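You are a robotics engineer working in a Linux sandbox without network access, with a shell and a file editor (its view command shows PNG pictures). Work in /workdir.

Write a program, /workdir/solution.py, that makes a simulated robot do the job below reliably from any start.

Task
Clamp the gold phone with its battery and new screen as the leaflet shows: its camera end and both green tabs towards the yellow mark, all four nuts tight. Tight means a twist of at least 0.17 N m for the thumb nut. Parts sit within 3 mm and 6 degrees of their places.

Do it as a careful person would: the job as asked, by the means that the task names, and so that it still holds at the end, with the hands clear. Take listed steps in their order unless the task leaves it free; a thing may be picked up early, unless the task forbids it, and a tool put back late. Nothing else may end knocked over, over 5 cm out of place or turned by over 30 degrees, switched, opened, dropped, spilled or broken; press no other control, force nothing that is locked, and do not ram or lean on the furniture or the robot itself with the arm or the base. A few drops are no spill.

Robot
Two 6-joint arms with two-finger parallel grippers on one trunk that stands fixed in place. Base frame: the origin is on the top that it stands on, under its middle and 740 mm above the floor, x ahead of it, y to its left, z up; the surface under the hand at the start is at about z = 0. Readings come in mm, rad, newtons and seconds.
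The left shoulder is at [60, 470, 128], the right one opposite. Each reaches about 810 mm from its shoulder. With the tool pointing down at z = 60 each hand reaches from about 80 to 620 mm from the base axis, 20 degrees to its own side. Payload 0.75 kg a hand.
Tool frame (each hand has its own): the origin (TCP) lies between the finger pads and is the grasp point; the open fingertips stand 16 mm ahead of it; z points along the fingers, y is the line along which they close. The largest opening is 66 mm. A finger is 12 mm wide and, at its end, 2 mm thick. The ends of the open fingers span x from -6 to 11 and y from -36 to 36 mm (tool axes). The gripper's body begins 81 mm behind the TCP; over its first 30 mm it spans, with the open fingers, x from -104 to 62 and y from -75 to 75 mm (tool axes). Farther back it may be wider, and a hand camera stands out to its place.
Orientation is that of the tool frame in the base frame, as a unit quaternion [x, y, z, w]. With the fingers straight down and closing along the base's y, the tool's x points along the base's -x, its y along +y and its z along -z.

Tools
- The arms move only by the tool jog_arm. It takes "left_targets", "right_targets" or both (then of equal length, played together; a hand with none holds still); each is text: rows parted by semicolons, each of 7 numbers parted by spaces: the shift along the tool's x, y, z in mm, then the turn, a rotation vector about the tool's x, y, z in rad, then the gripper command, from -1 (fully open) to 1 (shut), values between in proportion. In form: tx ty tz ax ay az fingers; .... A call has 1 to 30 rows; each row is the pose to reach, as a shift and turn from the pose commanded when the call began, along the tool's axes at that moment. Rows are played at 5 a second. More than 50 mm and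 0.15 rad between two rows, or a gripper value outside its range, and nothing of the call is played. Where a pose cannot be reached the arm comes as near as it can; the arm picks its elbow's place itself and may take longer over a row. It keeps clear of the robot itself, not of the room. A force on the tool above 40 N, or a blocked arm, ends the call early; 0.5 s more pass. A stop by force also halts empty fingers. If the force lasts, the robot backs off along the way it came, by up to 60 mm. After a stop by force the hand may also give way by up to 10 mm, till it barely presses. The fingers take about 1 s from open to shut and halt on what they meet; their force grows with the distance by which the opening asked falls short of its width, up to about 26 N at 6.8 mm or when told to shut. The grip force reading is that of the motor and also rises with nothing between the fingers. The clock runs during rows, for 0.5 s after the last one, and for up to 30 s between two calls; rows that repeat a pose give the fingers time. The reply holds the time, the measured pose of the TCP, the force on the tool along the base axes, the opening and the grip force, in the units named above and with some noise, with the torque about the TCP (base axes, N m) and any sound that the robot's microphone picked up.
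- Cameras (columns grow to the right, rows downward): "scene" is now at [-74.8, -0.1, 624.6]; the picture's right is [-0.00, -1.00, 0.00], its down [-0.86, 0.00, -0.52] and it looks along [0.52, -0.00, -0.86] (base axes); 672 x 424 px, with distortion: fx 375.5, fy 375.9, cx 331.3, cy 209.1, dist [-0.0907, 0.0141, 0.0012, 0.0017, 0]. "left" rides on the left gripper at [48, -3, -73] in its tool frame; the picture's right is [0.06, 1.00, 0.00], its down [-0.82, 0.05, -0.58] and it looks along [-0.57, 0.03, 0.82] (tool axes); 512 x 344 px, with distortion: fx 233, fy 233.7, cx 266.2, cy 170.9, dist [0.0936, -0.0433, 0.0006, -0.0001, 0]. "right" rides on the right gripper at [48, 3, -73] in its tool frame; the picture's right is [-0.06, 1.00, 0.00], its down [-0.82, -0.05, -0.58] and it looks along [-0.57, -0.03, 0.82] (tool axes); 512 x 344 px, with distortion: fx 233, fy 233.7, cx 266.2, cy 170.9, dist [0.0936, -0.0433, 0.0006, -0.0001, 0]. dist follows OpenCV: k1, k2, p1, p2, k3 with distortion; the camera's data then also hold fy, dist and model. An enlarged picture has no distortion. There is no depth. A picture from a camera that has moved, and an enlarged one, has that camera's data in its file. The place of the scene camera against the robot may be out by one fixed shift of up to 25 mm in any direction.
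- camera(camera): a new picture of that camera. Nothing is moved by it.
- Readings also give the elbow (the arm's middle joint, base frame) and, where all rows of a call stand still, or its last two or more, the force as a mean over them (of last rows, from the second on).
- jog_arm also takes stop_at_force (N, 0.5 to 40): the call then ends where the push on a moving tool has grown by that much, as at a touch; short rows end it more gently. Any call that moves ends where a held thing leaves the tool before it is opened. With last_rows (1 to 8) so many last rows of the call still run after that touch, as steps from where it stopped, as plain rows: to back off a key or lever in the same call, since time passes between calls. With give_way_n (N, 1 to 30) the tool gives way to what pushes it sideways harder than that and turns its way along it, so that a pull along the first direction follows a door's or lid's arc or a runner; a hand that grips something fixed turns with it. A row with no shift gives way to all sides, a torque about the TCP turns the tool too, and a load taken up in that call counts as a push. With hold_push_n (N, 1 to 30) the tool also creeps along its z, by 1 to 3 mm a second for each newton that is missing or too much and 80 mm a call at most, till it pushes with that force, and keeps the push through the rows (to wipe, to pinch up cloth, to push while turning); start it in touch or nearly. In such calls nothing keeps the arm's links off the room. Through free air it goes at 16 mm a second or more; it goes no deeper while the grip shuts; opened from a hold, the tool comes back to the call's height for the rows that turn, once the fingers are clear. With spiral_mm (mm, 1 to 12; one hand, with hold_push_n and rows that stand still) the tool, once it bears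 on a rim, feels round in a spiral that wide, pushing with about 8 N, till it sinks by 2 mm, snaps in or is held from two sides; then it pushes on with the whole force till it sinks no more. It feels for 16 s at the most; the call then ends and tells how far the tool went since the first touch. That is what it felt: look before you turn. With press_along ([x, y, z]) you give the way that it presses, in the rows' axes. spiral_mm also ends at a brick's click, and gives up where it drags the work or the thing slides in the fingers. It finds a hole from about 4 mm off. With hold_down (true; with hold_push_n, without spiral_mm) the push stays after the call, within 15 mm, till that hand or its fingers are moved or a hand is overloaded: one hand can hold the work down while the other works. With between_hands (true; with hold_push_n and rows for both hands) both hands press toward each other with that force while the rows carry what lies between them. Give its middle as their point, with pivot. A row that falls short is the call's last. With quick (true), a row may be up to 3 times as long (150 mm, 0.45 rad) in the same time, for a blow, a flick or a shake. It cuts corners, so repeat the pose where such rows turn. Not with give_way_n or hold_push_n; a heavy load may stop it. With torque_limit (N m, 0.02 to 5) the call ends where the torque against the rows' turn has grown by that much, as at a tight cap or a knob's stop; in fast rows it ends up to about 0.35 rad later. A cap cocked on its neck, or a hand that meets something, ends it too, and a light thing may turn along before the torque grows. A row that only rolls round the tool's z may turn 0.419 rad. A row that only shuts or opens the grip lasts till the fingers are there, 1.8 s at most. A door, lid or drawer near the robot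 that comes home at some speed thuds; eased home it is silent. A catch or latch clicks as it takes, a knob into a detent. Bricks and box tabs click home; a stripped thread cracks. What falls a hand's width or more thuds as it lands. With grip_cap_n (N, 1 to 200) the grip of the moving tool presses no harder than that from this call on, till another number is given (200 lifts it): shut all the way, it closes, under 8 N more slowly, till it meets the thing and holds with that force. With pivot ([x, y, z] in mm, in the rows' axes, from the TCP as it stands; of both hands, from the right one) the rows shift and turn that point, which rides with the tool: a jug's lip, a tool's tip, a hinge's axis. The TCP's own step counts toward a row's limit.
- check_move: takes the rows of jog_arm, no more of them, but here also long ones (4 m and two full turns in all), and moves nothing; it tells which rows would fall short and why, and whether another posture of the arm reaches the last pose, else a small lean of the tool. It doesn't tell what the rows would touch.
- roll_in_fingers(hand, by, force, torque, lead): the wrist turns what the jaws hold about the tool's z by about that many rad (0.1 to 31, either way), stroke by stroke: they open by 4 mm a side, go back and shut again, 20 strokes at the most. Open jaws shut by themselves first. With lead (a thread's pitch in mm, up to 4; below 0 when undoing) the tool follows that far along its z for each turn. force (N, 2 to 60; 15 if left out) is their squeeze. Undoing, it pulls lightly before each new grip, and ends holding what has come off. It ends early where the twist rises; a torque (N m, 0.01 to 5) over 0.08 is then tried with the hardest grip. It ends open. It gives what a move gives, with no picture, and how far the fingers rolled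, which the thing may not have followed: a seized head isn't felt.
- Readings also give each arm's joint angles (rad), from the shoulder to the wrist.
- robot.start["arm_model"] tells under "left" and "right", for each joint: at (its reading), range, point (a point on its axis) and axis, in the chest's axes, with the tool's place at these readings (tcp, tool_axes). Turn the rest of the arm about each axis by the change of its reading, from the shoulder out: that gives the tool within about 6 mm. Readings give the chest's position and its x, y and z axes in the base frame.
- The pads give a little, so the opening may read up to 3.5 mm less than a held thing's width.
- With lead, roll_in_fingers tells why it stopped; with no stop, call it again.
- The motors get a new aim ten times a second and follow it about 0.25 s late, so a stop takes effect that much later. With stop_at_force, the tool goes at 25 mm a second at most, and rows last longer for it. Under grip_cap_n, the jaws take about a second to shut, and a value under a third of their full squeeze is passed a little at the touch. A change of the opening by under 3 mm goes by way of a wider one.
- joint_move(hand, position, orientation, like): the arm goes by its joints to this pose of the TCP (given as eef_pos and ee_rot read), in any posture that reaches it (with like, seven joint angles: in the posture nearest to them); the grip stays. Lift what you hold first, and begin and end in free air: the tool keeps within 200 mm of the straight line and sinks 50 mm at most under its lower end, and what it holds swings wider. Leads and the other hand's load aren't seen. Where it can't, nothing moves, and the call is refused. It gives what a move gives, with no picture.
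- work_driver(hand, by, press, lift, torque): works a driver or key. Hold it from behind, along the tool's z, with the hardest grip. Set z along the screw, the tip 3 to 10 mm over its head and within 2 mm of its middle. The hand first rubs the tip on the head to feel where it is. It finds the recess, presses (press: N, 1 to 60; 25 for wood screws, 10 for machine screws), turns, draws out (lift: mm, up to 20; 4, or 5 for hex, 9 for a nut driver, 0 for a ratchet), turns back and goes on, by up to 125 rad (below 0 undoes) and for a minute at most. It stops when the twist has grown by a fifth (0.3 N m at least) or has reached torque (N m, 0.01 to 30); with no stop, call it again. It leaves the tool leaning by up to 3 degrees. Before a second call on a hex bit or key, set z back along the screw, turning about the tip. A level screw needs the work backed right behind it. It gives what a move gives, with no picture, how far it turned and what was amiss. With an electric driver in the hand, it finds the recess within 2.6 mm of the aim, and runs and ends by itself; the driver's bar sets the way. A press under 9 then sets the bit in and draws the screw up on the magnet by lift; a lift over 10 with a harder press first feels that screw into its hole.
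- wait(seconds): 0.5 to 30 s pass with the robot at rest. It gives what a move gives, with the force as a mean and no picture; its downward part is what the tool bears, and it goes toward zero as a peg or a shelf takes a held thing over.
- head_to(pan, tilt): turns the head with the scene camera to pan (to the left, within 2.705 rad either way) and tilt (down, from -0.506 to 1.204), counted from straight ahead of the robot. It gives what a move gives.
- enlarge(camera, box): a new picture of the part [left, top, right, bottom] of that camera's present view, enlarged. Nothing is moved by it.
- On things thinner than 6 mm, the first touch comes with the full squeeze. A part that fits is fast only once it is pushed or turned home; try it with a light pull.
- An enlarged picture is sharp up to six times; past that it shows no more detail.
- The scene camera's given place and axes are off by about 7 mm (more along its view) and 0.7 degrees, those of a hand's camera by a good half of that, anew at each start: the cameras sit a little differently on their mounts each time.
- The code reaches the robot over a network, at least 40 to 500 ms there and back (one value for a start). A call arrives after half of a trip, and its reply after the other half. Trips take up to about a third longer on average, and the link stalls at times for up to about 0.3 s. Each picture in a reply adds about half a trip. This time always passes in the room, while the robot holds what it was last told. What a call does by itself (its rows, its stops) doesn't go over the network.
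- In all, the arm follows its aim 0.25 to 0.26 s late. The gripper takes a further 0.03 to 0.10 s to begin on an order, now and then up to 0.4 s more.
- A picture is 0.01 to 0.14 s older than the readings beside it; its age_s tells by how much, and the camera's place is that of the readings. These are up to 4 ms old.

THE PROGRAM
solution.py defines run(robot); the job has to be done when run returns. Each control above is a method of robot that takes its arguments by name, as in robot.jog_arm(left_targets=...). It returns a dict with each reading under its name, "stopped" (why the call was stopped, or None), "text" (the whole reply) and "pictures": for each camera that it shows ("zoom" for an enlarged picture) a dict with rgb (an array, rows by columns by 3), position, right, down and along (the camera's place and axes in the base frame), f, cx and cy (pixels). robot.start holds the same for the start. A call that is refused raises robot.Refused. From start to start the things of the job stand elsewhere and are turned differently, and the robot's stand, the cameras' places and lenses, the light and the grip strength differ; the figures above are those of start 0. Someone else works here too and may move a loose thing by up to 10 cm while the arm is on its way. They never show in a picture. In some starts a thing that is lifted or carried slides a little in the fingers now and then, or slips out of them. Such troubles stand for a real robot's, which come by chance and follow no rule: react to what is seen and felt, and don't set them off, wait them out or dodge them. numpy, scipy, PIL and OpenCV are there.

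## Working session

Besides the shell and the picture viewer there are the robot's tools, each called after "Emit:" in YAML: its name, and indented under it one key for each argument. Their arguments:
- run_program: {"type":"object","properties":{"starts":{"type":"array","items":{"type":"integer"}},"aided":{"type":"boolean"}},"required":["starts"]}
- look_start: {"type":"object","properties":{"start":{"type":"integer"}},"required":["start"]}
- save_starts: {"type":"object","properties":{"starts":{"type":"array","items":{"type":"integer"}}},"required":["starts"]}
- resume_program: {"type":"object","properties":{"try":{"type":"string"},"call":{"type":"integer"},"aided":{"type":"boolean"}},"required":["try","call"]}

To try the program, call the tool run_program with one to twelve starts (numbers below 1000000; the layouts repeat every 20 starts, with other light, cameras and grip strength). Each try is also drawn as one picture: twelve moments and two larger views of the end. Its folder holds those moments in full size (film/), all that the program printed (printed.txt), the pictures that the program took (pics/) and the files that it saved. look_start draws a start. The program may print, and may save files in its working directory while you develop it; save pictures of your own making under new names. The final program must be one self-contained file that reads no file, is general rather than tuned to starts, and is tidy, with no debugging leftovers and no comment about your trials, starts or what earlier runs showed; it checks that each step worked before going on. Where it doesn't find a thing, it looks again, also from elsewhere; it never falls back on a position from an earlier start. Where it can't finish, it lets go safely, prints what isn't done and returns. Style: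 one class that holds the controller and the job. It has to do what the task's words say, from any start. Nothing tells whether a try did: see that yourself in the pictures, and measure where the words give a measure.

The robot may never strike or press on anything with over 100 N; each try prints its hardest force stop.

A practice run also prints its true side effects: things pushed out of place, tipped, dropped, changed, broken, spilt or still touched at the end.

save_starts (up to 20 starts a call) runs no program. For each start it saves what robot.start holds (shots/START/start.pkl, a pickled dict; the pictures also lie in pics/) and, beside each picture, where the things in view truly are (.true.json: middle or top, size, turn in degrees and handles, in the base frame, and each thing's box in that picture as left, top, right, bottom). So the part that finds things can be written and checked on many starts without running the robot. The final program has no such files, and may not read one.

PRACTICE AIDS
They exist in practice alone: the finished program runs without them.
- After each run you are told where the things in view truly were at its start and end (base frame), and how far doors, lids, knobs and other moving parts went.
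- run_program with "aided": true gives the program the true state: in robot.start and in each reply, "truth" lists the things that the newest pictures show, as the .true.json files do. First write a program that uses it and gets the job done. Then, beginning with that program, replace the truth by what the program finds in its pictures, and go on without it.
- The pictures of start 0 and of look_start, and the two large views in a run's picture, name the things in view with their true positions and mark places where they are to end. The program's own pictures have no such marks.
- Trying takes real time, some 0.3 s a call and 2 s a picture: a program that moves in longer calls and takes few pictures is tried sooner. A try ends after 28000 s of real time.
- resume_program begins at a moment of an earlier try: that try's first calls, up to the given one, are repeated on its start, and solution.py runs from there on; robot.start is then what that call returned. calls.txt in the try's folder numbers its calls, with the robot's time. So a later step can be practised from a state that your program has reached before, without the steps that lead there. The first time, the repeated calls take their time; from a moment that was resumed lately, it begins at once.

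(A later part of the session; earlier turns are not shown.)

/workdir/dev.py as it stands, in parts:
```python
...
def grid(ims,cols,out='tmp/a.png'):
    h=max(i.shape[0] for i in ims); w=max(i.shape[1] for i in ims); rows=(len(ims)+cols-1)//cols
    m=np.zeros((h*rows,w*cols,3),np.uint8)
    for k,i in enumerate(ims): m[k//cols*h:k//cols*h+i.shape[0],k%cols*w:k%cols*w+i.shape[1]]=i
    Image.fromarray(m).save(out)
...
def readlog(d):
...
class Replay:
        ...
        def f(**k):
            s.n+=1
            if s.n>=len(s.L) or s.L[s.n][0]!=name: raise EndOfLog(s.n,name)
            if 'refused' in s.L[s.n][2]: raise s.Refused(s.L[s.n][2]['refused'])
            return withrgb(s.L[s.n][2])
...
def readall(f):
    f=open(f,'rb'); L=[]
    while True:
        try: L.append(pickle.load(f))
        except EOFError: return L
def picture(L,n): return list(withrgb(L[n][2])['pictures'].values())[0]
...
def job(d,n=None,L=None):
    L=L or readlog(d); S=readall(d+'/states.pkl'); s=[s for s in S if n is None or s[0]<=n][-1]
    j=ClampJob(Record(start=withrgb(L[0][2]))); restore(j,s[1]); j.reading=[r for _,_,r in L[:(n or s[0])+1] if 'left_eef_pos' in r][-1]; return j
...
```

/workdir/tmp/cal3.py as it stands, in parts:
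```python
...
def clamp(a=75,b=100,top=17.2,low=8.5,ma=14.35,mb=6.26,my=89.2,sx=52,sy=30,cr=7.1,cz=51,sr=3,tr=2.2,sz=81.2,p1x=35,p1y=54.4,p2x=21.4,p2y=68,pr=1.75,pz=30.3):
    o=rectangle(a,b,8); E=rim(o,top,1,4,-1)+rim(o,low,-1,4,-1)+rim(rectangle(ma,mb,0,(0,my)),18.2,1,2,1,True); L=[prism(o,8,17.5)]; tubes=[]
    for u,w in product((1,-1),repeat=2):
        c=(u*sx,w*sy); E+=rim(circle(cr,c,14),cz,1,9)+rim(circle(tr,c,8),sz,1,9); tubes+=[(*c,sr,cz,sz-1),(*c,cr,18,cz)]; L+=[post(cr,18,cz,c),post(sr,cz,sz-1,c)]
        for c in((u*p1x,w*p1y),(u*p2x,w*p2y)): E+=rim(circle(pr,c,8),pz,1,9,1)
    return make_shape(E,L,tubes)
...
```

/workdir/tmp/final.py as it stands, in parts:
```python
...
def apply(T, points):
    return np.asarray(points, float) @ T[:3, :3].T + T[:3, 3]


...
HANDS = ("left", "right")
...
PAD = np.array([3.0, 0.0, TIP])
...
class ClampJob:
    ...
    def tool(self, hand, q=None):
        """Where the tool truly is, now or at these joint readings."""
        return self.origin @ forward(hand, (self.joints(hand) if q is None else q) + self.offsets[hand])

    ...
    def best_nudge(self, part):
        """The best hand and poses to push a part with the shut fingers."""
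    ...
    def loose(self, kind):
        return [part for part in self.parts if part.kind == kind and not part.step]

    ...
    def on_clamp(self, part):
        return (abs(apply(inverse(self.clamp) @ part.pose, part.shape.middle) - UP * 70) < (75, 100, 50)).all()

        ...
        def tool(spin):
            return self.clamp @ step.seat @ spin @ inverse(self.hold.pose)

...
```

Emit:
run_program:
  starts: [72,73,74,75,76,77,78,79,80,81,82,83]
  aided: true

```text
start 72: the program ran to its end; ended at 1048 s after 370 calls; force stops 0; side effects: none; picture: runs/028_start72/film.png
truly, at the start (base frame, mm): corner stop middle [344.0, -272.0, 22.0], turned 1.0 degrees; corner stop middle [217.0, -367.0, 13.0], turned -101.0 degrees; corner stop middle [312.0, -215.0, 22.0], turned 25.0 degrees; corner stop middle [233.0, -252.0, 22.0], turned 148.0 degrees; silicone mat middle [277.0, 411.0, 19.0], turned -90.0 degrees; blue battery middle [372.0, 256.0, 18.0], turned -90.0 degrees; gold phone body middle [277.0, 256.0, 20.0], turned -90.0 degrees; new screen middle [467.0, 256.0, 18.0], turned -90.0 degrees; foam pad middle [372.0, 411.0, 20.0], turned -90.0 degrees; pressure plate middle [518.0, 484.0, 23.0], turned 74.0 degrees; cross bar middle [442.0, -194.0, 13.0], turned -90.0 degrees; cross bar middle [482.0, -302.0, 13.0], turned -158.0 degrees; buffer ring middle [462.0, -81.0, 13.0], turned -95.0 degrees; buffer ring middle [576.0, -238.0, 5.0], turned 156.0 degrees; buffer ring middle [240.0, -389.0, 5.0], turned -52.0 degrees; buffer ring middle [301.0, -327.0, 13.0], turned 94.0 degrees
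truly, at the end (base frame, mm): corner stop middle [401.0, 112.0, 35.0], turned 0.0 degrees; corner stop middle [344.0, 112.0, 34.0], turned 90.0 degrees; corner stop middle [400.0, -10.0, 34.0], turned -90.0 degrees; corner stop middle [344.0, -11.0, 34.0], turned -180.0 degrees; silicone mat middle [372.0, 51.0, 23.0], turned -90.0 degrees; blue battery middle [372.0, 256.0, 18.0], turned -90.0 degrees; gold phone body middle [360.0, 64.0, 43.0], turned -91.0 degrees; new screen middle [467.0, 256.0, 18.0], turned -90.0 degrees; foam pad middle [372.0, 411.0, 20.0], turned -90.0 degrees; pressure plate middle [518.0, 484.0, 23.0], turned 74.0 degrees; cross bar middle [442.0, -194.0, 13.0], turned -90.0 degrees; cross bar middle [482.0, -302.0, 13.0], turned -158.0 degrees; buffer ring middle [462.0, -81.0, 13.0], turned -95.0 degrees; buffer ring middle [576.0, -238.0, 5.0], turned 156.0 degrees; buffer ring middle [240.0, -389.0, 5.0], turned -52.0 degrees; buffer ring middle [301.0, -327.0, 13.0], turned 94.0 degrees
Trying again: dropped.
Trying again: dropped.
Trying again: dropped.
Trying again: no gold phone lies where it can be gripped.
Trying again: no gold phone lies where it can be gripped.
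Trying again: no gold phone lies where it can be gripped.
Trying again: no gold phone lies where it can be gripped.
Trying again: no gold phone lies where it can be gripped.
Trying again: no gold phone lies where it can be gripped.
Trying again: no gold phone lies where it can be gripped.
Trying again: no gold phone lies where it can be gripped.

start 73: the program ran to its end; ended at 1777 s after 671 calls; force stops 0; side effects: none; picture: runs/028_start73/film.png
truly, at the start (base frame, mm): corner stop middle [473.0, -77.0, 22.0], turned 176.0 degrees; corner stop middle [369.0, -224.0, 22.0], turned -169.0 degrees; corner stop middle [295.0, -99.0, 22.0], turned 76.0 degrees; corner stop middle [77.0, -253.0, 14.0], turned 51.0 degrees; silicone mat middle [277.0, 411.0, 19.0], turned -90.0 degrees; blue battery middle [372.0, 256.0, 18.0], turned -90.0 degrees; gold phone body middle [277.0, 256.0, 20.0], turned -90.0 degrees; new screen middle [467.0, 256.0, 18.0], turned -90.0 degrees; foam pad middle [372.0, 411.0, 20.0], turned -90.0 degrees; pressure plate middle [502.0, 464.0, 26.0], turned -164.0 degrees; cross bar middle [262.0, -356.0, 11.0], turned -112.0 degrees; cross bar middle [492.0, -194.0, 13.0], turned -90.0 degrees; buffer ring middle [190.0, 91.0, 5.0], turned -93.0 degrees; buffer ring middle [562.0, -229.0, 5.0], turned -69.0 degrees; buffer ring middle [147.0, -163.0, 5.0], turned -133.0 degrees; buffer ring middle [472.0, -323.0, 13.0], turned -108.0 degrees
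truly, at the end (base frame, mm): corner stop middle [401.0, 112.0, 34.0], turned 0.0 degrees; corner stop middle [344.0, -11.0, 34.0], turned -180.0 degrees; corner stop middle [400.0, -11.0, 34.0], turned -90.0 degrees; corner stop middle [344.0, 112.0, 34.0], turned 89.0 degrees; silicone mat middle [372.0, 50.0, 22.0], turned 90.0 degrees; gold phone body middle [372.0, 51.0, 29.0], turned -90.0 degrees; new screen middle [372.0, 51.0, 34.0], turned -90.0 degrees; foam pad middle [371.0, 51.0, 40.0], turned 90.0 degrees; pressure plate middle [372.0, 51.0, 58.0], turned 90.0 degrees; cross bar middle [372.0, 20.0, 58.0], turned 0.0 degrees; cross bar middle [434.0, 51.0, 42.0], turned 132.0 degrees; buffer ring middle [190.0, 91.0, 5.0], turned -93.0 degrees; buffer ring middle [562.0, -229.0, 5.0], turned -69.0 degrees; buffer ring middle [147.0, -163.0, 5.0], turned -133.0 degrees; buffer ring middle [472.0, -323.0, 13.0], turned -108.0 degrees; thumb nut middle [334.0, -395.0, 7.0], turned 9.0 degrees
Trying again: dropped.
Trying again: the silicone mat does not go in.
Trying again: dropped.
Trying again: dropped.
Trying again: the pressure plate is not where it was.
Trying again: dropped.
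Trying again: dropped.
Trying again: no cross bar lies where it can be gripped.
Trying again: no cross bar lies where it can be gripped.
Trying again: no cross bar lies where it can be gripped.
Trying again: no cross bar lies where it can be gripped.
Trying again: no cross bar lies where it can be gripped.
Trying again: no cross bar lies where it can be gripped.

start 74: the program ran to its end; ended at 1732 s after 965 calls; force stops 0; side effects: none; picture: runs/028_start74/film.png
truly, at the start (base frame, mm): corner stop middle [128.0, -93.0, 14.0], turned -22.0 degrees; corner stop middle [501.0, -248.0, 22.0], turned 75.0 degrees; corner stop middle [430.0, -441.0, 14.0], turned -113.0 degrees; corner stop middle [444.0, -156.0, 22.0], turned -91.0 degrees; silicone mat middle [277.0, 361.0, 19.0], turned -90.0 degrees; blue battery middle [372.0, 206.0, 18.0], turned -90.0 degrees; gold phone body middle [277.0, 206.0, 20.0], turned -90.0 degrees; new screen middle [467.0, 206.0, 18.0], turned -90.0 degrees; foam pad middle [372.0, 361.0, 20.0], turned -90.0 degrees; pressure plate middle [489.0, 420.0, 27.0], turned 41.0 degrees; cross bar middle [442.0, -320.0, 13.0], turned -90.0 degrees; cross bar middle [319.0, -387.0, 13.0], turned -173.0 degrees; buffer ring middle [567.0, -286.0, 5.0], turned 145.0 degrees; buffer ring middle [219.0, -274.0, 9.0], turned -28.0 degrees; buffer ring middle [606.0, -259.0, 5.0], turned -176.0 degrees; buffer ring middle [378.0, -462.0, 5.0], turned 109.0 degrees
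truly, at the end (base frame, mm): corner stop middle [400.0, 62.0, 34.0], turned 0.0 degrees; corner stop middle [344.0, -60.0, 34.0], turned 180.0 degrees; corner stop middle [344.0, 62.0, 34.0], turned 90.0 degrees; corner stop middle [400.0, -60.0, 34.0], turned -90.0 degrees; silicone mat middle [372.0, 1.0, 22.0], turned -90.0 degrees; gold phone body middle [372.0, 0.0, 29.0], turned -90.0 degrees; new screen middle [372.0, 1.0, 34.0], turned -90.0 degrees; foam pad middle [372.0, 2.0, 40.0], turned -90.0 degrees; pressure plate middle [373.0, 1.0, 58.0], turned -90.0 degrees; cross bar middle [373.0, 31.0, 58.0], turned 0.0 degrees; cross bar middle [372.0, -29.0, 58.0], turned 0.0 degrees; buffer ring middle [425.0, -29.0, 68.0], turned 67.0 degrees; buffer ring middle [424.0, 31.0, 68.0], turned 169.0 degrees; buffer ring middle [334.0, -20.0, 25.0], turned -158.0 degrees; buffer ring middle [321.0, -29.0, 68.0], turned 171.0 degrees; thumb nut middle [140.0, -346.0, 7.0], turned 150.0 degrees
Trying again: dropped.
Trying again: dropped.
Trying again: dropped.
Trying again: no buffer ring lies where it can be gripped.
Trying again: no buffer ring lies where it can be gripped.
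Trying again: no buffer ring lies where it can be gripped.
Trying again: the buffer ring is not where it was.
Trying again: the buffer ring is not where it was.
Trying again: no buffer ring lies where it can be gripped.

start 75: the program ran to its end; ended at 1306 s after 639 calls; force stops 0; side effects: none; picture: runs/028_start75/film.png
truly, at the start (base frame, mm): corner stop middle [346.0, -122.0, 22.0], turned 134.0 degrees; corner stop middle [188.0, -4.0, 14.0], turned 103.0 degrees; corner stop middle [557.0, -280.0, 14.0], turned 112.0 degrees; corner stop middle [496.0, -426.0, 14.0], turned 60.0 degrees; silicone mat middle [277.0, 411.0, 19.0], turned -90.0 degrees; blue battery middle [372.0, 256.0, 18.0], turned -90.0 degrees; gold phone body middle [277.0, 256.0, 20.0], turned -90.0 degrees; new screen middle [467.0, 256.0, 18.0], turned -90.0 degrees; foam pad middle [372.0, 411.0, 20.0], turned -90.0 degrees; pressure plate middle [544.0, 374.0, 22.0], turned 13.0 degrees; cross bar middle [465.0, -233.0, 13.0], turned -47.0 degrees; cross bar middle [440.0, -332.0, 13.0], turned 6.0 degrees; buffer ring middle [255.0, -20.0, 13.0], turned 148.0 degrees; buffer ring middle [433.0, -145.0, 13.0], turned -139.0 degrees; buffer ring middle [477.0, -68.0, 13.0], turned -117.0 degrees; buffer ring middle [341.0, -332.0, 13.0], turned -32.0 degrees
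truly, at the end (base frame, mm): corner stop middle [400.0, 112.0, 34.0], turned 1.0 degrees; corner stop middle [400.0, -10.0, 34.0], turned -90.0 degrees; corner stop middle [344.0, -10.0, 34.0], turned -180.0 degrees; corner stop middle [344.0, 112.0, 34.0], turned 90.0 degrees; silicone mat middle [373.0, 51.0, 22.0], turned -90.0 degrees; new screen middle [371.0, 51.0, 34.0], turned -90.0 degrees; foam pad middle [372.0, 51.0, 40.0], turned -90.0 degrees; pressure plate middle [372.0, 51.0, 58.0], turned -90.0 degrees; cross bar middle [371.0, 81.0, 58.0], turned 180.0 degrees; cross bar middle [371.0, 22.0, 58.0], turned 180.0 degrees; buffer ring middle [320.0, 21.0, 68.0], turned -40.0 degrees; buffer ring middle [424.0, 81.0, 68.0], turned -80.0 degrees; buffer ring middle [423.0, 21.0, 68.0], turned 57.0 degrees; buffer ring middle [320.0, 81.0, 68.0], turned -33.0 degrees; thumb nut middle [320.0, 81.0, 85.0], turned -149.0 degrees; thumb nut middle [424.0, 81.0, 85.0], turned 17.0 degrees
Trying again: dropped.
Trying again: dropped.
Trying again: dropped.
Trying again: dropped.

start 76: the program ran to its end; ended at 1409 s after 370 calls; force stops 0; side effects: none; picture: runs/028_start76/film.png
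truly, at the start (base frame, mm): corner stop middle [488.0, 50.0, 22.0], turned -145.0 degrees; corner stop middle [463.0, -288.0, 22.0], turned 174.0 degrees; corner stop middle [185.0, -217.0, 14.0], turned 158.0 degrees; corner stop middle [598.0, -222.0, 14.0], turned 67.0 degrees; silicone mat middle [277.0, 411.0, 19.0], turned -90.0 degrees; blue battery middle [372.0, 256.0, 18.0], turned -90.0 degrees; gold phone body middle [277.0, 256.0, 20.0], turned -90.0 degrees; new screen middle [467.0, 255.0, 18.0], turned -86.0 degrees; foam pad middle [372.0, 411.0, 20.0], turned -90.0 degrees; pressure plate middle [555.0, 321.0, 19.0], turned -177.0 degrees; cross bar middle [331.0, -156.0, 13.0], turned -96.0 degrees; cross bar middle [433.0, -168.0, 13.0], turned -167.0 degrees; buffer ring middle [106.0, -281.0, 5.0], turned -41.0 degrees; buffer ring middle [546.0, -198.0, 5.0], turned 51.0 degrees; buffer ring middle [194.0, -365.0, 5.0], turned 113.0 degrees; buffer ring middle [337.0, -336.0, 13.0], turned -54.0 degrees
truly, at the end (base frame, mm): corner stop middle [401.0, 112.0, 35.0], turned 0.0 degrees; corner stop middle [400.0, -11.0, 34.0], turned -90.0 degrees; corner stop middle [344.0, -11.0, 34.0], turned 180.0 degrees; corner stop middle [344.0, 112.0, 34.0], turned 90.0 degrees; silicone mat middle [372.0, 51.0, 23.0], turned -90.0 degrees; blue battery middle [372.0, 256.0, 18.0], turned -90.0 degrees; gold phone body middle [364.0, 78.0, 47.0], turned -88.0 degrees; new screen middle [467.0, 255.0, 18.0], turned -86.0 degrees; foam pad middle [372.0, 411.0, 20.0], turned -90.0 degrees; pressure plate middle [555.0, 321.0, 19.0], turned -177.0 degrees; cross bar middle [331.0, -156.0, 13.0], turned -96.0 degrees; cross bar middle [433.0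, -168.0, 13.0], turned -167.0 degrees; buffer ring middle [106.0, -281.0, 5.0], turned -41.0 degrees; buffer ring middle [546.0, -198.0, 5.0], turned 51.0 degrees; buffer ring middle [194.0, -365.0, 5.0], turned 113.0 degrees; buffer ring middle [337.0, -336.0, 13.0], turned -54.0 degrees
Trying again: dropped.
Trying again: no silicone mat lies where it can be gripped.
Trying again: no silicone mat lies where it can be gripped.
Trying again: dropped.
Trying again: no gold phone lies where it can be gripped.
Trying again: no gold phone lies where it can be gripped.
Trying again: no gold phone lies where it can be gripped.
Trying again: no gold phone lies where it can be gripped.
Trying again: no gold phone lies where it can be gripped.
Trying again: no gold phone lies where it can be gripped.
Trying again: no gold phone lies where it can be gripped.
Trying again: no gold phone lies where it can be gripped.

start 77: the program ran to its end; ended at 608 s after 282 calls; force stops 0; side effects: none; picture: runs/028_start77/film.png
truly, at the start (base frame, mm): corner stop middle [136.0, 192.0, 14.0], turned 107.0 degrees; corner stop middle [349.0, -164.0, 22.0], turned 58.0 degrees; corner stop middle [77.0, -48.0, 14.0], turned 149.0 degrees; corner stop middle [226.0, -161.0, 22.0], turned 81.0 degrees; silicone mat middle [227.0, 411.0, 19.0], turned -90.0 degrees; blue battery middle [322.0, 256.0, 18.0], turned -90.0 degrees; gold phone body middle [227.0, 256.0, 20.0], turned -90.0 degrees; new screen middle [417.0, 256.0, 18.0], turned -90.0 degrees; foam pad middle [322.0, 411.0, 20.0], turned -90.0 degrees; pressure plate middle [463.0, 419.0, 25.0], turned -16.0 degrees; cross bar middle [386.0, -367.0, 11.0], turned 94.0 degrees; cross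 bar middle [408.0, -135.0, 13.0], turned 82.0 degrees; buffer ring middle [278.0, -213.0, 13.0], turned 31.0 degrees; buffer ring middle [224.0, 17.0, 13.0], turned 100.0 degrees; buffer ring middle [348.0, -329.0, 13.0], turned 179.0 degrees; buffer ring middle [238.0, -87.0, 13.0], turned 129.0 degrees
truly, at the end (base frame, mm): corner stop middle [350.0, 112.0, 34.0], turned 0.0 degrees; corner stop middle [350.0, -10.0, 34.0], turned -89.0 degrees; corner stop middle [294.0, 112.0, 34.0], turned 90.0 degrees; corner stop middle [294.0, -10.0, 34.0], turned -180.0 degrees; silicone mat middle [321.0, 52.0, 23.0], turned 90.0 degrees; blue battery middle [322.0, 256.0, 18.0], turned -90.0 degrees; gold phone body middle [320.0, 50.0, 39.0], turned -90.0 degrees; new screen middle [417.0, 256.0, 18.0], turned -90.0 degrees; foam pad middle [322.0, 411.0, 20.0], turned -90.0 degrees; pressure plate middle [463.0, 419.0, 25.0], turned -16.0 degrees; cross bar middle [386.0, -368.0, 11.0], turned 94.0 degrees; cross bar middle [408.0, -135.0, 13.0], turned 82.0 degrees; buffer ring middle [278.0, -213.0, 13.0], turned 31.0 degrees; buffer ring middle [224.0, 17.0, 13.0], turned 100.0 degrees; buffer ring middle [348.0, -329.0, 13.0], turned 179.0 degrees; buffer ring middle [238.0, -87.0, 13.0], turned 129.0 degrees
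Trying again: dropped.
Trying again: no silicone mat lies where it can be gripped.
Trying again: dropped.
Trying again: no gold phone lies where it can be gripped.
Trying again: no gold phone lies where it can be gripped.
Trying again: no gold phone lies where it can be gripped.
Trying again: no gold phone lies where it can be gripped.
Trying again: no gold phone lies where it can be gripped.
Trying again: no gold phone lies where it can be gripped.
Trying again: no gold phone lies where it can be gripped.
Trying again: no gold phone lies where it can be gripped.

start 78: the program ran to its end; ended at 1483 s after 599 calls; force stops 0; side effects: none; picture: runs/028_start78/film.png
truly, at the start (base frame, mm): corner stop middle [246.0, -212.0, 22.0], turned -128.0 degrees; corner stop middle [137.0, -231.0, 14.0], turned -26.0 degrees; corner stop middle [315.0, -89.0, 22.0], turned 160.0 degrees; corner stop middle [195.0, -196.0, 22.0], turned 9.0 degrees; silicone mat middle [227.0, 411.0, 19.0], turned -90.0 degrees; blue battery middle [322.0, 256.0, 18.0], turned -90.0 degrees; gold phone body middle [227.0, 256.0, 20.0], turned -90.0 degrees; new screen middle [417.0, 256.0, 18.0], turned -90.0 degrees; foam pad middle [322.0, 411.0, 20.0], turned -90.0 degrees; pressure plate middle [505.0, 395.0, 19.0], turned 21.0 degrees; cross bar middle [173.0, 44.0, 13.0], turned 27.0 degrees; cross bar middle [418.0, -251.0, 13.0], turned 98.0 degrees; buffer ring middle [217.0, -23.0, 13.0], turned -84.0 degrees; buffer ring middle [369.0, -144.0, 13.0], turned -1.0 degrees; buffer ring middle [338.0, -346.0, 9.0], turned -82.0 degrees; buffer ring middle [201.0, -347.0, 9.0], turned 35.0 degrees
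truly, at the end (base frame, mm): corner stop middle [351.0, 112.0, 34.0], turned 0.0 degrees; corner stop middle [350.0, -10.0, 34.0], turned -90.0 degrees; corner stop middle [294.0, -10.0, 34.0], turned -180.0 degrees; corner stop middle [294.0, 113.0, 34.0], turned 90.0 degrees; silicone mat middle [322.0, 51.0, 22.0], turned -90.0 degrees; gold phone body middle [323.0, 51.0, 29.0], turned -90.0 degrees; new screen middle [322.0, 51.0, 34.0], turned -90.0 degrees; foam pad middle [322.0, 51.0, 40.0], turned -90.0 degrees; pressure plate middle [322.0, 51.0, 58.0], turned -90.0 degrees; cross bar middle [322.0, 81.0, 58.0], turned -1.0 degrees; cross bar middle [322.0, 22.0, 58.0], turned 180.0 degrees; buffer ring middle [374.0, 21.0, 68.0], turned -9.0 degrees; buffer ring middle [271.0, 22.0, 68.0], turned -77.0 degrees; buffer ring middle [374.0, 80.0, 68.0], turned 98.0 degrees; buffer ring middle [274.0, 66.0, 25.0], turned -63.0 degrees; thumb nut middle [107.0, 164.0, 7.0], turned 52.0 degrees
Trying again: the corner stop is not where it was.
Trying again: dropped.
Trying again: dropped.
Trying again: dropped.
Trying again: dropped.
Trying again: dropped.
Trying again: no buffer ring lies where it can be gripped.
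Trying again: no buffer ring lies where it can be gripped.
Trying again: no buffer ring lies where it can be gripped.
Trying again: no buffer ring lies where it can be gripped.
Trying again: no buffer ring lies where it can be gripped.
Trying again: no buffer ring lies where it can be gripped.
Trying again: no buffer ring lies where it can be gripped.

start 79: the program ran to its end; ended at 1869 s after 460 calls; force stops 0; side effects: none; picture: runs/028_start79/film.png
truly, at the start (base frame, mm): corner stop middle [284.0, -288.0, 22.0], turned -92.0 degrees; corner stop middle [238.0, -6.0, 22.0], turned -64.0 degrees; corner stop middle [472.0, -80.0, 22.0], turned 91.0 degrees; corner stop middle [367.0, -362.0, 22.0], turned -64.0 degrees; silicone mat middle [277.0, 361.0, 19.0], turned -90.0 degrees; blue battery middle [372.0, 206.0, 18.0], turned -90.0 degrees; gold phone body middle [277.0, 206.0, 20.0], turned -90.0 degrees; new screen middle [467.0, 206.0, 18.0], turned -90.0 degrees; foam pad middle [372.0, 361.0, 20.0], turned -90.0 degrees; pressure plate middle [504.0, 349.0, 26.0], turned -7.0 degrees; cross bar middle [188.0, -94.0, 10.0], turned -169.0 degrees; cross bar middle [492.0, -244.0, 13.0], turned -90.0 degrees; buffer ring middle [389.0, -241.0, 13.0], turned 87.0 degrees; buffer ring middle [377.0, -164.0, 13.0], turned -35.0 degrees; buffer ring middle [173.0, -30.0, 5.0], turned -118.0 degrees; buffer ring middle [129.0, -211.0, 5.0], turned 88.0 degrees
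truly, at the end (base frame, mm): corner stop middle [344.0, -60.0, 34.0], turned -180.0 degrees; corner stop middle [400.0, -60.0, 34.0], turned -90.0 degrees; corner stop middle [344.0, 61.0, 34.0], turned 90.0 degrees; corner stop middle [400.0, 62.0, 34.0], turned -3.0 degrees; silicone mat middle [372.0, 1.0, 23.0], turned -90.0 degrees; blue battery middle [372.0, 206.0, 18.0], turned -90.0 degrees; gold phone body middle [362.0, 54.0, 48.0], turned -95.0 degrees; new screen middle [467.0, 206.0, 18.0], turned -90.0 degrees; foam pad middle [372.0, 361.0, 20.0], turned -90.0 degrees; pressure plate middle [505.0, 349.0, 26.0], turned -7.0 degrees; cross bar middle [188.0, -94.0, 10.0], turned -169.0 degrees; cross bar middle [492.0, -244.0, 13.0], turned -90.0 degrees; buffer ring middle [389.0, -241.0, 13.0], turned 87.0 degrees; buffer ring middle [377.0, -164.0, 13.0], turned -35.0 degrees; buffer ring middle [173.0, -30.0, 5.0], turned -118.0 degrees; buffer ring middle [129.0, -211.0, 5.0], turned 88.0 degrees
Trying again: dropped.
Trying again: dropped.
Trying again: dropped.
Trying again: dropped.
Trying again: no gold phone lies where it can be gripped.
Trying again: no gold phone lies where it can be gripped.
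Trying again: no gold phone lies where it can be gripped.
Trying again: the gold phone is not where it was.
Trying again: no gold phone lies where it can be gripped.
Trying again: no gold phone lies where it can be gripped.
Trying again: no gold phone lies where it can be gripped.
Trying again: no gold phone lies where it can be gripped.

start 80: the program ran to its end; ended at 1346 s after 630 calls; force stops 0; side effects: none; picture: runs/028_start80/film.png
truly, at the start (base frame, mm): corner stop middle [167.0, 97.0, 14.0], turned -136.0 degrees; corner stop middle [368.0, -148.0, 22.0], turned -116.0 degrees; corner stop middle [435.0, -394.0, 14.0], turned -113.0 degrees; corner stop middle [326.0, -230.0, 22.0], turned -11.0 degrees; silicone mat middle [277.0, 411.0, 19.0], turned -90.0 degrees; blue battery middle [372.0, 256.0, 18.0], turned -90.0 degrees; gold phone body middle [277.0, 256.0, 20.0], turned -90.0 degrees; new screen middle [467.0, 256.0, 18.0], turned -90.0 degrees; foam pad middle [372.0, 411.0, 20.0], turned -90.0 degrees; pressure plate middle [528.0, 479.0, 22.0], turned -118.0 degrees; cross bar middle [205.0, -360.0, 10.0], turned 27.0 degrees; cross bar middle [537.0, -239.0, 11.0], turned 141.0 degrees; buffer ring middle [474.0, -167.0, 13.0], turned -7.0 degrees; buffer ring middle [192.0, -142.0, 5.0], turned -178.0 degrees; buffer ring middle [200.0, -66.0, 5.0], turned -180.0 degrees; buffer ring middle [393.0, -320.0, 13.0], turned 119.0 degrees
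truly, at the end (base frame, mm): corner stop middle [400.0, 112.0, 34.0], turned -1.0 degrees; corner stop middle [344.0, 112.0, 34.0], turned 90.0 degrees; corner stop middle [400.0, -10.0, 34.0], turned -90.0 degrees; silicone mat middle [371.0, 51.0, 22.0], turned -90.0 degrees; gold phone body middle [372.0, 51.0, 29.0], turned -90.0 degrees; new screen middle [371.0, 51.0, 34.0], turned -90.0 degrees; foam pad middle [371.0, 51.0, 40.0], turned -90.0 degrees; pressure plate middle [372.0, 51.0, 58.0], turned -90.0 degrees; cross bar middle [371.0, 20.0, 58.0], turned -180.0 degrees; cross bar middle [373.0, 81.0, 58.0], turned 0.0 degrees; buffer ring middle [423.0, 20.0, 68.0], turned 10.0 degrees; buffer ring middle [425.0, 81.0, 68.0], turned -160.0 degrees; buffer ring middle [321.0, 81.0, 68.0], turned 166.0 degrees; thumb nut middle [424.0, 81.0, 85.0], turned 129.0 degrees; thumb nut middle [320.0, 21.0, 85.0], turned 127.0 degrees; thumb nut middle [320.0, 81.0, 85.0], turned 67.0 degrees
Trying again: dropped.
Trying again: dropped.
Trying again: dropped.
Trying again: dropped.
Trying again: stopped in row 13 (right hand): the held thing left the tool; the commanded pose is now the measured one.

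start 81: the program ran to its end; ended at 1508 s after 700 calls; force stops 0; side effects: none; picture: runs/028_start81/film.png
truly, at the start (base frame, mm): corner stop middle [324.0, -246.0, 22.0], turned 119.0 degrees; corner stop middle [338.0, -96.0, 22.0], turned -86.0 degrees; corner stop middle [243.0, -262.0, 22.0], turned 78.0 degrees; corner stop middle [425.0, -284.0, 22.0], turned 92.0 degrees; silicone mat middle [277.0, 411.0, 19.0], turned -90.0 degrees; blue battery middle [372.0, 256.0, 18.0], turned -90.0 degrees; gold phone body middle [277.0, 256.0, 20.0], turned -90.0 degrees; new screen middle [467.0, 256.0, 18.0], turned -90.0 degrees; foam pad middle [372.0, 411.0, 20.0], turned -90.0 degrees; pressure plate middle [509.0, 497.0, 21.0], turned 116.0 degrees; cross bar middle [284.0, -157.0, 13.0], turned 160.0 degrees; cross bar middle [532.0, -247.0, 11.0], turned -20.0 degrees; buffer ring middle [377.0, -263.0, 13.0], turned 29.0 degrees; buffer ring middle [182.0, -206.0, 5.0], turned -75.0 degrees; buffer ring middle [353.0, -329.0, 13.0], turned -96.0 degrees; buffer ring middle [263.0, -322.0, 13.0], turned -136.0 degrees
truly, at the end (base frame, mm): corner stop middle [344.0, -10.0, 34.0], turned -180.0 degrees; corner stop middle [400.0, 112.0, 34.0], turned -2.0 degrees; corner stop middle [400.0, -10.0, 34.0], turned -90.0 degrees; corner stop middle [344.0, 113.0, 34.0], turned 90.0 degrees; silicone mat middle [371.0, 52.0, 22.0], turned -90.0 degrees; gold phone body middle [371.0, 51.0, 29.0], turned -90.0 degrees; new screen middle [371.0, 52.0, 34.0], turned -90.0 degrees; foam pad middle [372.0, 52.0, 40.0], turned 90.0 degrees; pressure plate middle [372.0, 52.0, 58.0], turned 90.0 degrees; cross bar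 middle [372.0, 81.0, 58.0], turned -180.0 degrees; cross bar middle [372.0, 21.0, 58.0], turned 0.0 degrees; buffer ring middle [320.0, 21.0, 68.0], turned -77.0 degrees; buffer ring middle [321.0, 81.0, 68.0], turned -133.0 degrees; buffer ring middle [424.0, 21.0, 68.0], turned -51.0 degrees; buffer ring middle [424.0, 81.0, 68.0], turned -55.0 degrees; thumb nut middle [424.0, 82.0, 85.0], turned 65.0 degrees
Trying again: dropped.
Trying again: dropped.
Trying again: no gold phone lies where it can be gripped.
Trying again: dropped.
Trying again: dropped.
Trying again: stopped in row 13 (left hand): the held thing left the tool; the commanded pose is now the measured one.
Trying again: dropped.
Trying again: dropped.
Trying again: dropped.
Trying again: dropped.
Trying again: dropped.

start 82: the program ran to its end; ended at 2037 s after 971 calls; force stops 0; side effects: none; picture: runs/028_start82/film.png
truly, at the start (base frame, mm): corner stop middle [361.0, -379.0, 22.0], turned -165.0 degrees; corner stop middle [106.0, -107.0, 14.0], turned 29.0 degrees; corner stop middle [453.0, -414.0, 14.0], turned 163.0 degrees; corner stop middle [426.0, -325.0, 22.0], turned 6.0 degrees; silicone mat middle [227.0, 361.0, 19.0], turned -90.0 degrees; blue battery middle [322.0, 206.0, 18.0], turned -90.0 degrees; gold phone body middle [227.0, 206.0, 20.0], turned -90.0 degrees; new screen middle [417.0, 206.0, 18.0], turned -90.0 degrees; foam pad middle [322.0, 361.0, 20.0], turned -90.0 degrees; pressure plate middle [503.0, 351.0, 19.0], turned 62.0 degrees; cross bar middle [378.0, -200.0, 13.0], turned 90.0 degrees; cross bar middle [559.0, -276.0, 5.0], turned -157.0 degrees; buffer ring middle [166.0, 19.0, 8.0], turned -85.0 degrees;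 buffer ring middle [425.0, 17.0, 13.0], turned 122.0 degrees; buffer ring middle [422.0, -177.0, 13.0], turned -58.0 degrees; buffer ring middle [225.0, -323.0, 13.0], turned 132.0 degrees
truly, at the end (base frame, mm): corner stop middle [353.0, -58.0, 34.0], turned -90.0 degrees; corner stop middle [352.0, 64.0, 34.0], turned 1.0 degrees; corner stop middle [296.0, -58.0, 34.0], turned -180.0 degrees; corner stop middle [296.0, 64.0, 34.0], turned 90.0 degrees; silicone mat middle [323.0, 4.0, 22.0], turned -90.0 degrees; gold phone body middle [325.0, 3.0, 29.0], turned -89.0 degrees; new screen middle [324.0, 3.0, 34.0], turned -90.0 degrees; foam pad middle [324.0, 3.0, 40.0], turned -90.0 degrees; pressure plate middle [323.0, 3.0, 58.0], turned 90.0 degrees; cross bar middle [325.0, -27.0, 58.0], turned 0.0 degrees; cross bar middle [324.0, 33.0, 58.0], turned 180.0 degrees; buffer ring middle [272.0, 32.0, 68.0], turned 104.0 degrees; buffer ring middle [376.0, 33.0, 68.0], turned 146.0 degrees; buffer ring middle [376.0, -27.0, 68.0], turned 67.0 degrees; buffer ring middle [272.0, -28.0, 68.0], turned 147.0 degrees; thumb nut middle [272.0, -161.0, 15.0], turned 130.0 degrees
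Trying again: dropped.
Trying again: no silicone mat lies where it can be gripped.
Trying again: the silicone mat has turned too far in the fingers.
Trying again: no silicone mat lies where it can be gripped.
Trying again: no silicone mat lies where it can be gripped.
Trying again: dropped.
Trying again: dropped.
Trying again: dropped.
Trying again: no pressure plate lies where it can be gripped.
Trying again: the cross bar is not where it was.
Trying again: dropped.
Trying again: dropped.
Trying again: the buffer ring does not go in.
CAP

start 83: the program ran to its end; ended at 1258 s after 537 calls; force stops 0; side effects: none; picture: runs/028_start83/film.png
truly, at the start (base frame, mm): corner stop middle [442.0, -147.0, 22.0], turned -77.0 degrees; corner stop middle [449.0, -338.0, 22.0], turned -114.0 degrees; corner stop middle [216.0, -213.0, 22.0], turned 54.0 degrees; silicone mat middle [227.0, 361.0, 19.0], turned -90.0 degrees; blue battery middle [322.0, 206.0, 18.0], turned -90.0 degrees; gold phone body middle [227.0, 206.0, 20.0], turned -90.0 degrees; new screen middle [417.0, 206.0, 18.0], turned -90.0 degrees; foam pad middle [322.0, 361.0, 20.0], turned -90.0 degrees; pressure plate middle [489.0, 348.0, 19.0], turned -70.0 degrees; cross bar middle [278.0, -342.0, 13.0], turned 82.0 degrees; cross bar middle [349.0, -176.0, 13.0], turned -70.0 degrees; buffer ring middle [218.0, 22.0, 13.0], turned 124.0 degrees; buffer ring middle [119.0, -208.0, 5.0], turned 87.0 degrees; buffer ring middle [170.0, -195.0, 9.0], turned 109.0 degrees; buffer ring middle [124.0, -83.0, 5.0], turned 113.0 degrees; thumb nut middle [205.0, -33.0, 15.0], turned 122.0 degrees
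truly, at the end (base frame, mm): corner stop middle [350.0, 62.0, 34.0], turned 0.0 degrees; corner stop middle [294.0, 62.0, 34.0], turned 90.0 degrees; corner stop middle [350.0, -60.0, 34.0], turned -90.0 degrees; corner stop middle [294.0, -60.0, 34.0], turned -180.0 degrees; silicone mat middle [323.0, 1.0, 22.0], turned -90.0 degrees; gold phone body middle [322.0, 1.0, 29.0], turned -90.0 degrees; new screen middle [322.0, 1.0, 34.0], turned -90.0 degrees; foam pad middle [322.0, 1.0, 40.0], turned -91.0 degrees; pressure plate middle [322.0, 1.0, 58.0], turned -90.0 degrees; cross bar middle [322.0, -28.0, 58.0], turned 0.0 degrees; cross bar middle [322.0, 31.0, 58.0], turned 179.0 degrees; buffer ring middle [374.0, 31.0, 68.0], turned -37.0 degrees; buffer ring middle [374.0, -29.0, 68.0], turned -159.0 degrees; thumb nut middle [270.0, -29.0, 85.0], turned 123.0 degrees; thumb nut middle [270.0, 31.0, 85.0], turned -157.0 degrees; thumb nut middle [374.0, 31.0, 85.0], turned 38.0 degrees
Trying again: dropped.
Trying again: dropped.
Trying again: dropped.
Trying again: no gold phone lies where it can be gripped.
Trying again: no gold phone lies where it can be gripped.
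Trying again: dropped.
Trying again: dropped.
```

```bash
cd /workdir
python3 - <<'E'
from dev import *
import re
ims=[]
for s in (72,76,77,79,73,74,78,82):
    d=f'runs/028_start{s}'; L=readlog(d)
    ns=[n for n in range(len(L)-2) if L[n][0]=='enlarge' and L[n+1][0]=='camera' and L[n+1][1]['camera']=='scene']
    n=ns[-1]; im=picture(L,n)['rgb']; im=cv2.resize(im[20:-20,90:-90],(384,300),interpolation=cv2.INTER_AREA); cv2.putText(im,f'{s} {n}',(4,20),0,.7,(255,255,0),2); ims.append(im)
grid(ims,4)
E
for s in 72 76 77 79 ; do ./sum.sh 28 $s | sed 's/.*|[0-9]* 5[lr][^|]*: ##/##/; s/advance no [a-z ]* lies where it can be gripped//g' | cut -c1-400; done
```

```text
##299 5 [-16. 28. 107.] <300 advance dropped> s0.38 S20 N308- <308 > s0.39 S20 N314- <314 > s0.37 S20 N322- <322 > s0.37 S20 s0.45 N331- <331 > s0.39 S20 N338- <338 > s0.39 S20 N343- <343 > s0.39 S20 N355+ <355 > s0.34 S20 N370+ <370 > GAVE UP the gold phone could not be put on END 370 1048s
##254 5 [-17. 28. 104.] <255 advance dropped> s0.42 S20 s0.48 N270- <270 > s0.41 S20 s0.27 N284- <284 > s0.41 S20 s0.43 N299- <299 > s0.41 S20 s0.32 N314- <314 > s0.41 S20 s0.42 N328- <328 > s0.42 S20 s0.51 N342- <342 > s0.42 S20 s0.33 N356- <356 > s0.41 S20 s0.46 N370- <370 > GAVE UP the gold phone could not be put on END 370 1409s
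##238 5 [-5. 7. 86.] <239 advance dropped> S20 N252+ <252 > s0.50 S20 N258- <258 > s0.50 S20 N262- <262 > s0.50 S20 N266- <266 > s0.50 S20 N270- <270 > s0.50 S20 N274- <274 > s0.50 S20 N278- <278 > s0.50 S20 N282- <282 > GAVE UP the gold phone could not be put on END 282 509s
##281 5 [-23. 50. 126.] <282 advance dropped> s0.35 S20 N301+ <301 > s0.36 s0.30 S20 s0.41 N325- <325 > s0.36 s0.32 S20 s0.38 N351- <351 > s0.36 S20 |363 5l c2: s0.34 <365 advance the gold phone is not where it was> s0.36 S20 N385+ <385 > s0.36 s0.30 s0.37 S20 s0.30 N413- <413 > s0.36 s0.30 S20 N432- <432 > s0.36 s0.30 s0.36 S20 s0.39 N460- <460 > GAVE UP the gold phone could not be put on END 460
```

View /workdir/tmp/a.png

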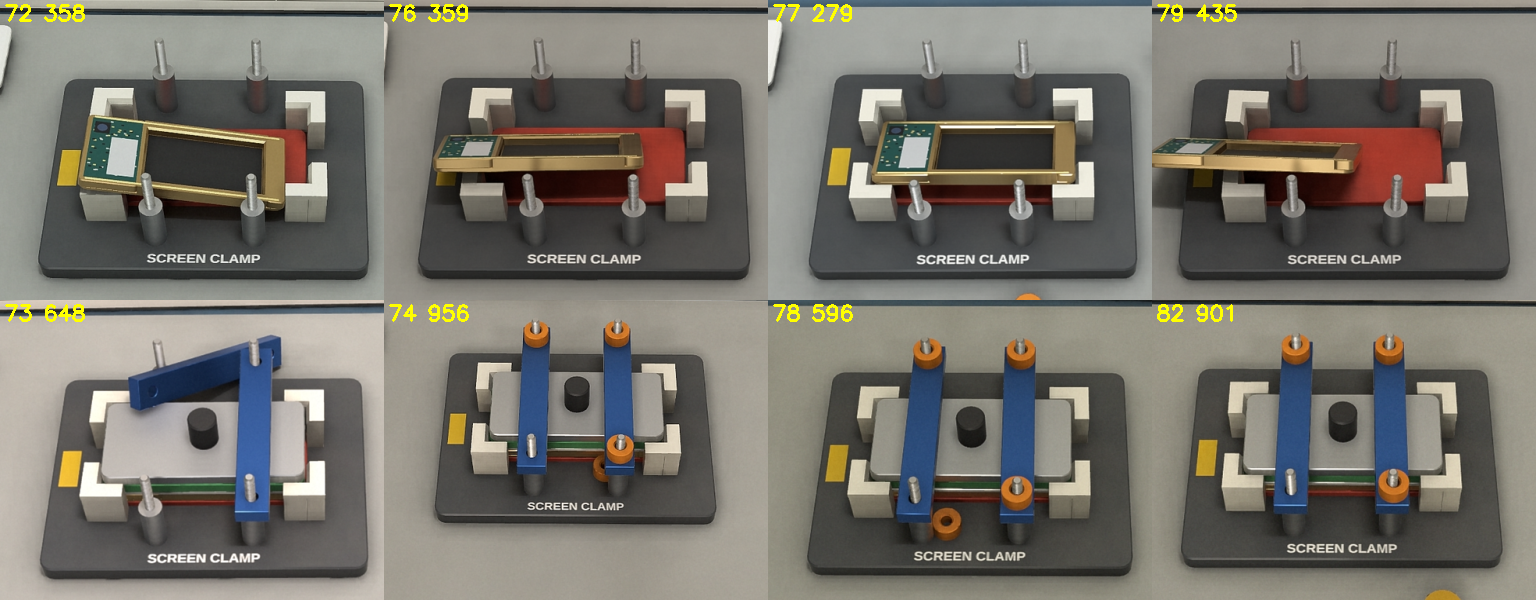

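```bash
cd /workdir && ./sum.sh 28 77 243 262 | cut -c1-120;  python3 -m tmp.track 28 77 "gold phone" 238 262 | grep '\]t' | cut -c1-40; ./sum.sh 28 72 300 370 | grep -v 'SURVEY\|SETB\|score 0.3' | cut -c1-110;  python3 -m tmp.track 28 72 "gold phone" 299 370 | grep '\]t' | cut -c1-40; ./sum.sh 28 78 560 585 | cut -c1-120
```

```text
245 sight gold phone score 0.65 n 152 [5.1 6. 7.7 -1.3 -2.4 -0.6]
246 ident scene gold phone [318. 59. 52.] up 1.0 merit 0.96
246 SURVEY 20
248 sight gold phone score 0.77 n 71 [-0.1 0.5 -0.4 0.5 1.9 -0.2]
250 settle True 1 miss [-0.37 0.06 -0.39] trim [0. 0. 0.]
252 NUDGE gold phone True [-6.01 6.6 48.] [0.03 -0.01 1.]
252 SETBACK in advance no gold phone lies where it can be gripped
257 sight gold phone score 0.5 n 116 [-5.2 -0.7 2.9 -0.2 0.6 -0.4]
258 ident scene gold phone [315. 53. 37.] up 1.0 merit 0.71
258 SURVEY 20
258 NUDGE gold phone False [-8.5 -0.74 32.57] [0.02 0.01 1.]
258 SETBACK in advance no gold phone lies where it can be gripped
261 sight gold phone score 0.5 n 116 [-5.2 -0.7 2.9 -0.2 0.6 -0.4]
262 ident scene gold phone [315. 53. 37.] up 1.0 merit 0.7
262 SURVEY 20
262 NUDGE gold phone False [-8.5 -0.75 32.59] [0.02 0.01 1.]
262 SETBACK in advance no gold phone lies where it can be gripped
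77 
238 [316,58,90]t0 | 
239 [317,57,52]t0 | SETBACK in advance d
251 [320,50,39]t21 | 
301 fingers 0 gap 0.0 force 15.8
307 ident scene gold phone [331. 64. 83.] up 0.97 merit 0.5
308 ident scene gold phone [360. 78. 46.] up 0.96 merit 0.96
308 NUDGE gold phone False [-15.97 27.63 41.91] [0.19 -0.19 0.96]
312 ident scene gold phone [359. 68. 46.] up 0.98 merit 0.62
314 sight gold phone score 0.85 n 92 [2.1 10.4 0.3 7.9 -2.2 6.9]
314 NUDGE gold phone False [-15.17 27.75 41.73] [0.18 -0.17 0.97]
320 ident scene gold phone [359. 69. 46.] up 0.98 merit 0.61
322 sight gold phone score 0.66 n 50 [-0.5 -0.9 -5.7 1.3 -1.6 9.1]
322 NUDGE gold phone False [-17.4 17.05 35.52] [0.18 -0.03 0.98]
328 ident scene gold phone [333. 65. 81.] up 0.97 merit 0.52
329 ident scene gold phone [360. 77. 47.] up 0.98 merit 0.61
331 sight gold phone score 0.45 n 94 [0. -0.6 0. 1.8 1.4 6.]
331 NUDGE gold phone False [-16.38 26.59 42.27] [0.2 -0.06 0.98]
337 ident scene gold phone [374. 49. 17.] up 0.74 merit 0.47
338 ident scene gold phone [360. 78. 46.] up 0.96 merit 0.96
338 NUDGE gold phone False [-16. 27.63 41.9] [0.19 -0.19 0.96]
342 ident scene gold phone [337. 64. 76.] up 0.97 merit 0.54
343 ident scene gold phone [360. 78. 46.] up 0.96 merit 0.95
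343 NUDGE gold phone False [-15.94 27.64 41.87] [0.19 -0.19 0.96]
347 ident scene gold phone [353. 68. 54.] up 0.98 merit 0.58
349 sight gold phone score 0.59 n 126 [8.3 13.3 -3.6 1.4 -1.9 6.9]
353 settle True 1 miss [-1.12 0.62 -0.17] trim [0. 0. 0.]
355 NUDGE gold phone True [-14.92 30.36 45.92] [0.19 -0.01 0.98]
361 ident scene gold phone [351. 64. 58.] up 0.97 merit 0.59
363 sight gold phone score 0.67 n 89 [13.1 -0.9 -9.8 1.6 -3.8 6.]
368 settle True 4 miss [0.36 0.16 -1.37] trim [0.75 -1.04 1.92]
370 NUDGE gold phone True [-11.78 12.1 43.47] [0.17 -0.07 0.98]
370 GAVE UP the gold phone could not be put on
370 END
72 
299 [356,79,110]t0 | 
300 [358,78,45]t15 | SETBACK in advance 
354 [360,63,43]t13 | 
560 ident scene buffer ring [270. 64. 26.] up 1.0 merit 0.9
560 SURVEY 20
562 sight buffer ring score 0.97 n 13 [0.1 -0.1 -1.6 0. -0. 0.]
565 settle True 2 miss [-0.07 -0.29 -0.04] trim [-0.01 -0.61 1.3]
567 NUDGE buffer ring True [-46.24 9.88 18.01] [-0. -0. 1.]
567 SETBACK in advance no buffer ring lies where it can be gripped
572 sight buffer ring score 0.32 n 16 [-0.9 4.7 3.6 -3.6 0.2 -0.]
573 ident scene buffer ring [271. 63. 26.] up 1.0 merit 0.88
573 SURVEY 20
575 sight buffer ring score 0.83 n 49 [-0.7 0.4 1.2 -0. -0.2 0.]
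579 settle True 3 miss [0.33 -1.02 -0.94] trim [0.36 0.59 0.04]
581 NUDGE buffer ring True [-46.93 10.16 20.8] [-0. -0. 1.]
581 SETBACK in advance no buffer ring lies where it can be gripped
78 
```

```bash
cd /workdir && cat > tmp/t9.py <<'E'
from dev import *
d='runs/028_start78'; L=readlog(d)
j=job(d,573,L); part=[p for p in j.loose('buffer ring') if j.on_clamp(p)][0]; part.pose=[f for f in readall(d+'/fits.pkl') if f[0]==575][0][3]
m=j.best_nudge(part); print(m.cost,m.hand,apply(m.start,PAD),apply(m.end,PAD),m.start[:3,2],m.start[:3,1])
for n in list(range(564,568))+list(range(578,582)):
    r=L[n][2]; j.reading=r
    for h in HANDS:
        if h+'_targets' in L[n][1]: print(n,h,apply(j.tool(h),PAD),r[h+'_wrist_force'],[(apply(j.origin,x['centre']).round()) for x in r['truth'] if x['name']=='buffer ring' and x['centre'][2]<40])
print(j.clamp[:3,3],[apply(j.origin,x['centre']).round() for x in r['truth'] if x['name']=='pressure plate'])
E
python3 -m tmp.t9
```

```text
3.882051695307266 right [-49.88   4.92  28.33] [-80.41  22.02  28.33] [ 0.    0.14 -0.99] [-1.  0.  0.]
564 right [-46.19   4.65  33.89] [3.9, 9.9, 0.3] [array([-41.,   7.,  24.])]
565 right [-46.27   3.59  35.48] [3.3, 9.7, 0.5] [array([-41.,   7.,  24.])]
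566 right [-81.46   4.02  24.61] [2.8, 10.4, 1.0] [array([-41.,   7.,  24.])]
567 right [-81.63   4.54  70.09] [2.3, 5.0, -0.2] [array([-41.,   7.,  24.])]
578 right [-50.71   4.39  39.7 ] [1.0, -0.2, -0.1] [array([-41.,   7.,  24.])]
579 right [-49.54   3.9   37.39] [0.1, -1.5, -1.1] [array([-41.,   7.,  24.])]
580 right [-55.37   9.81  30.48] [3.5, -5.3, 5.2] [array([-43.,  12.,  24.])]
581 right [-55.16  10.15  75.57] [0.6, 3.5, 0.5] [array([-43.,  12.,  24.])]
[ 0.16  0.03 -0.  ] [array([ 5., -3., 57.])]
```

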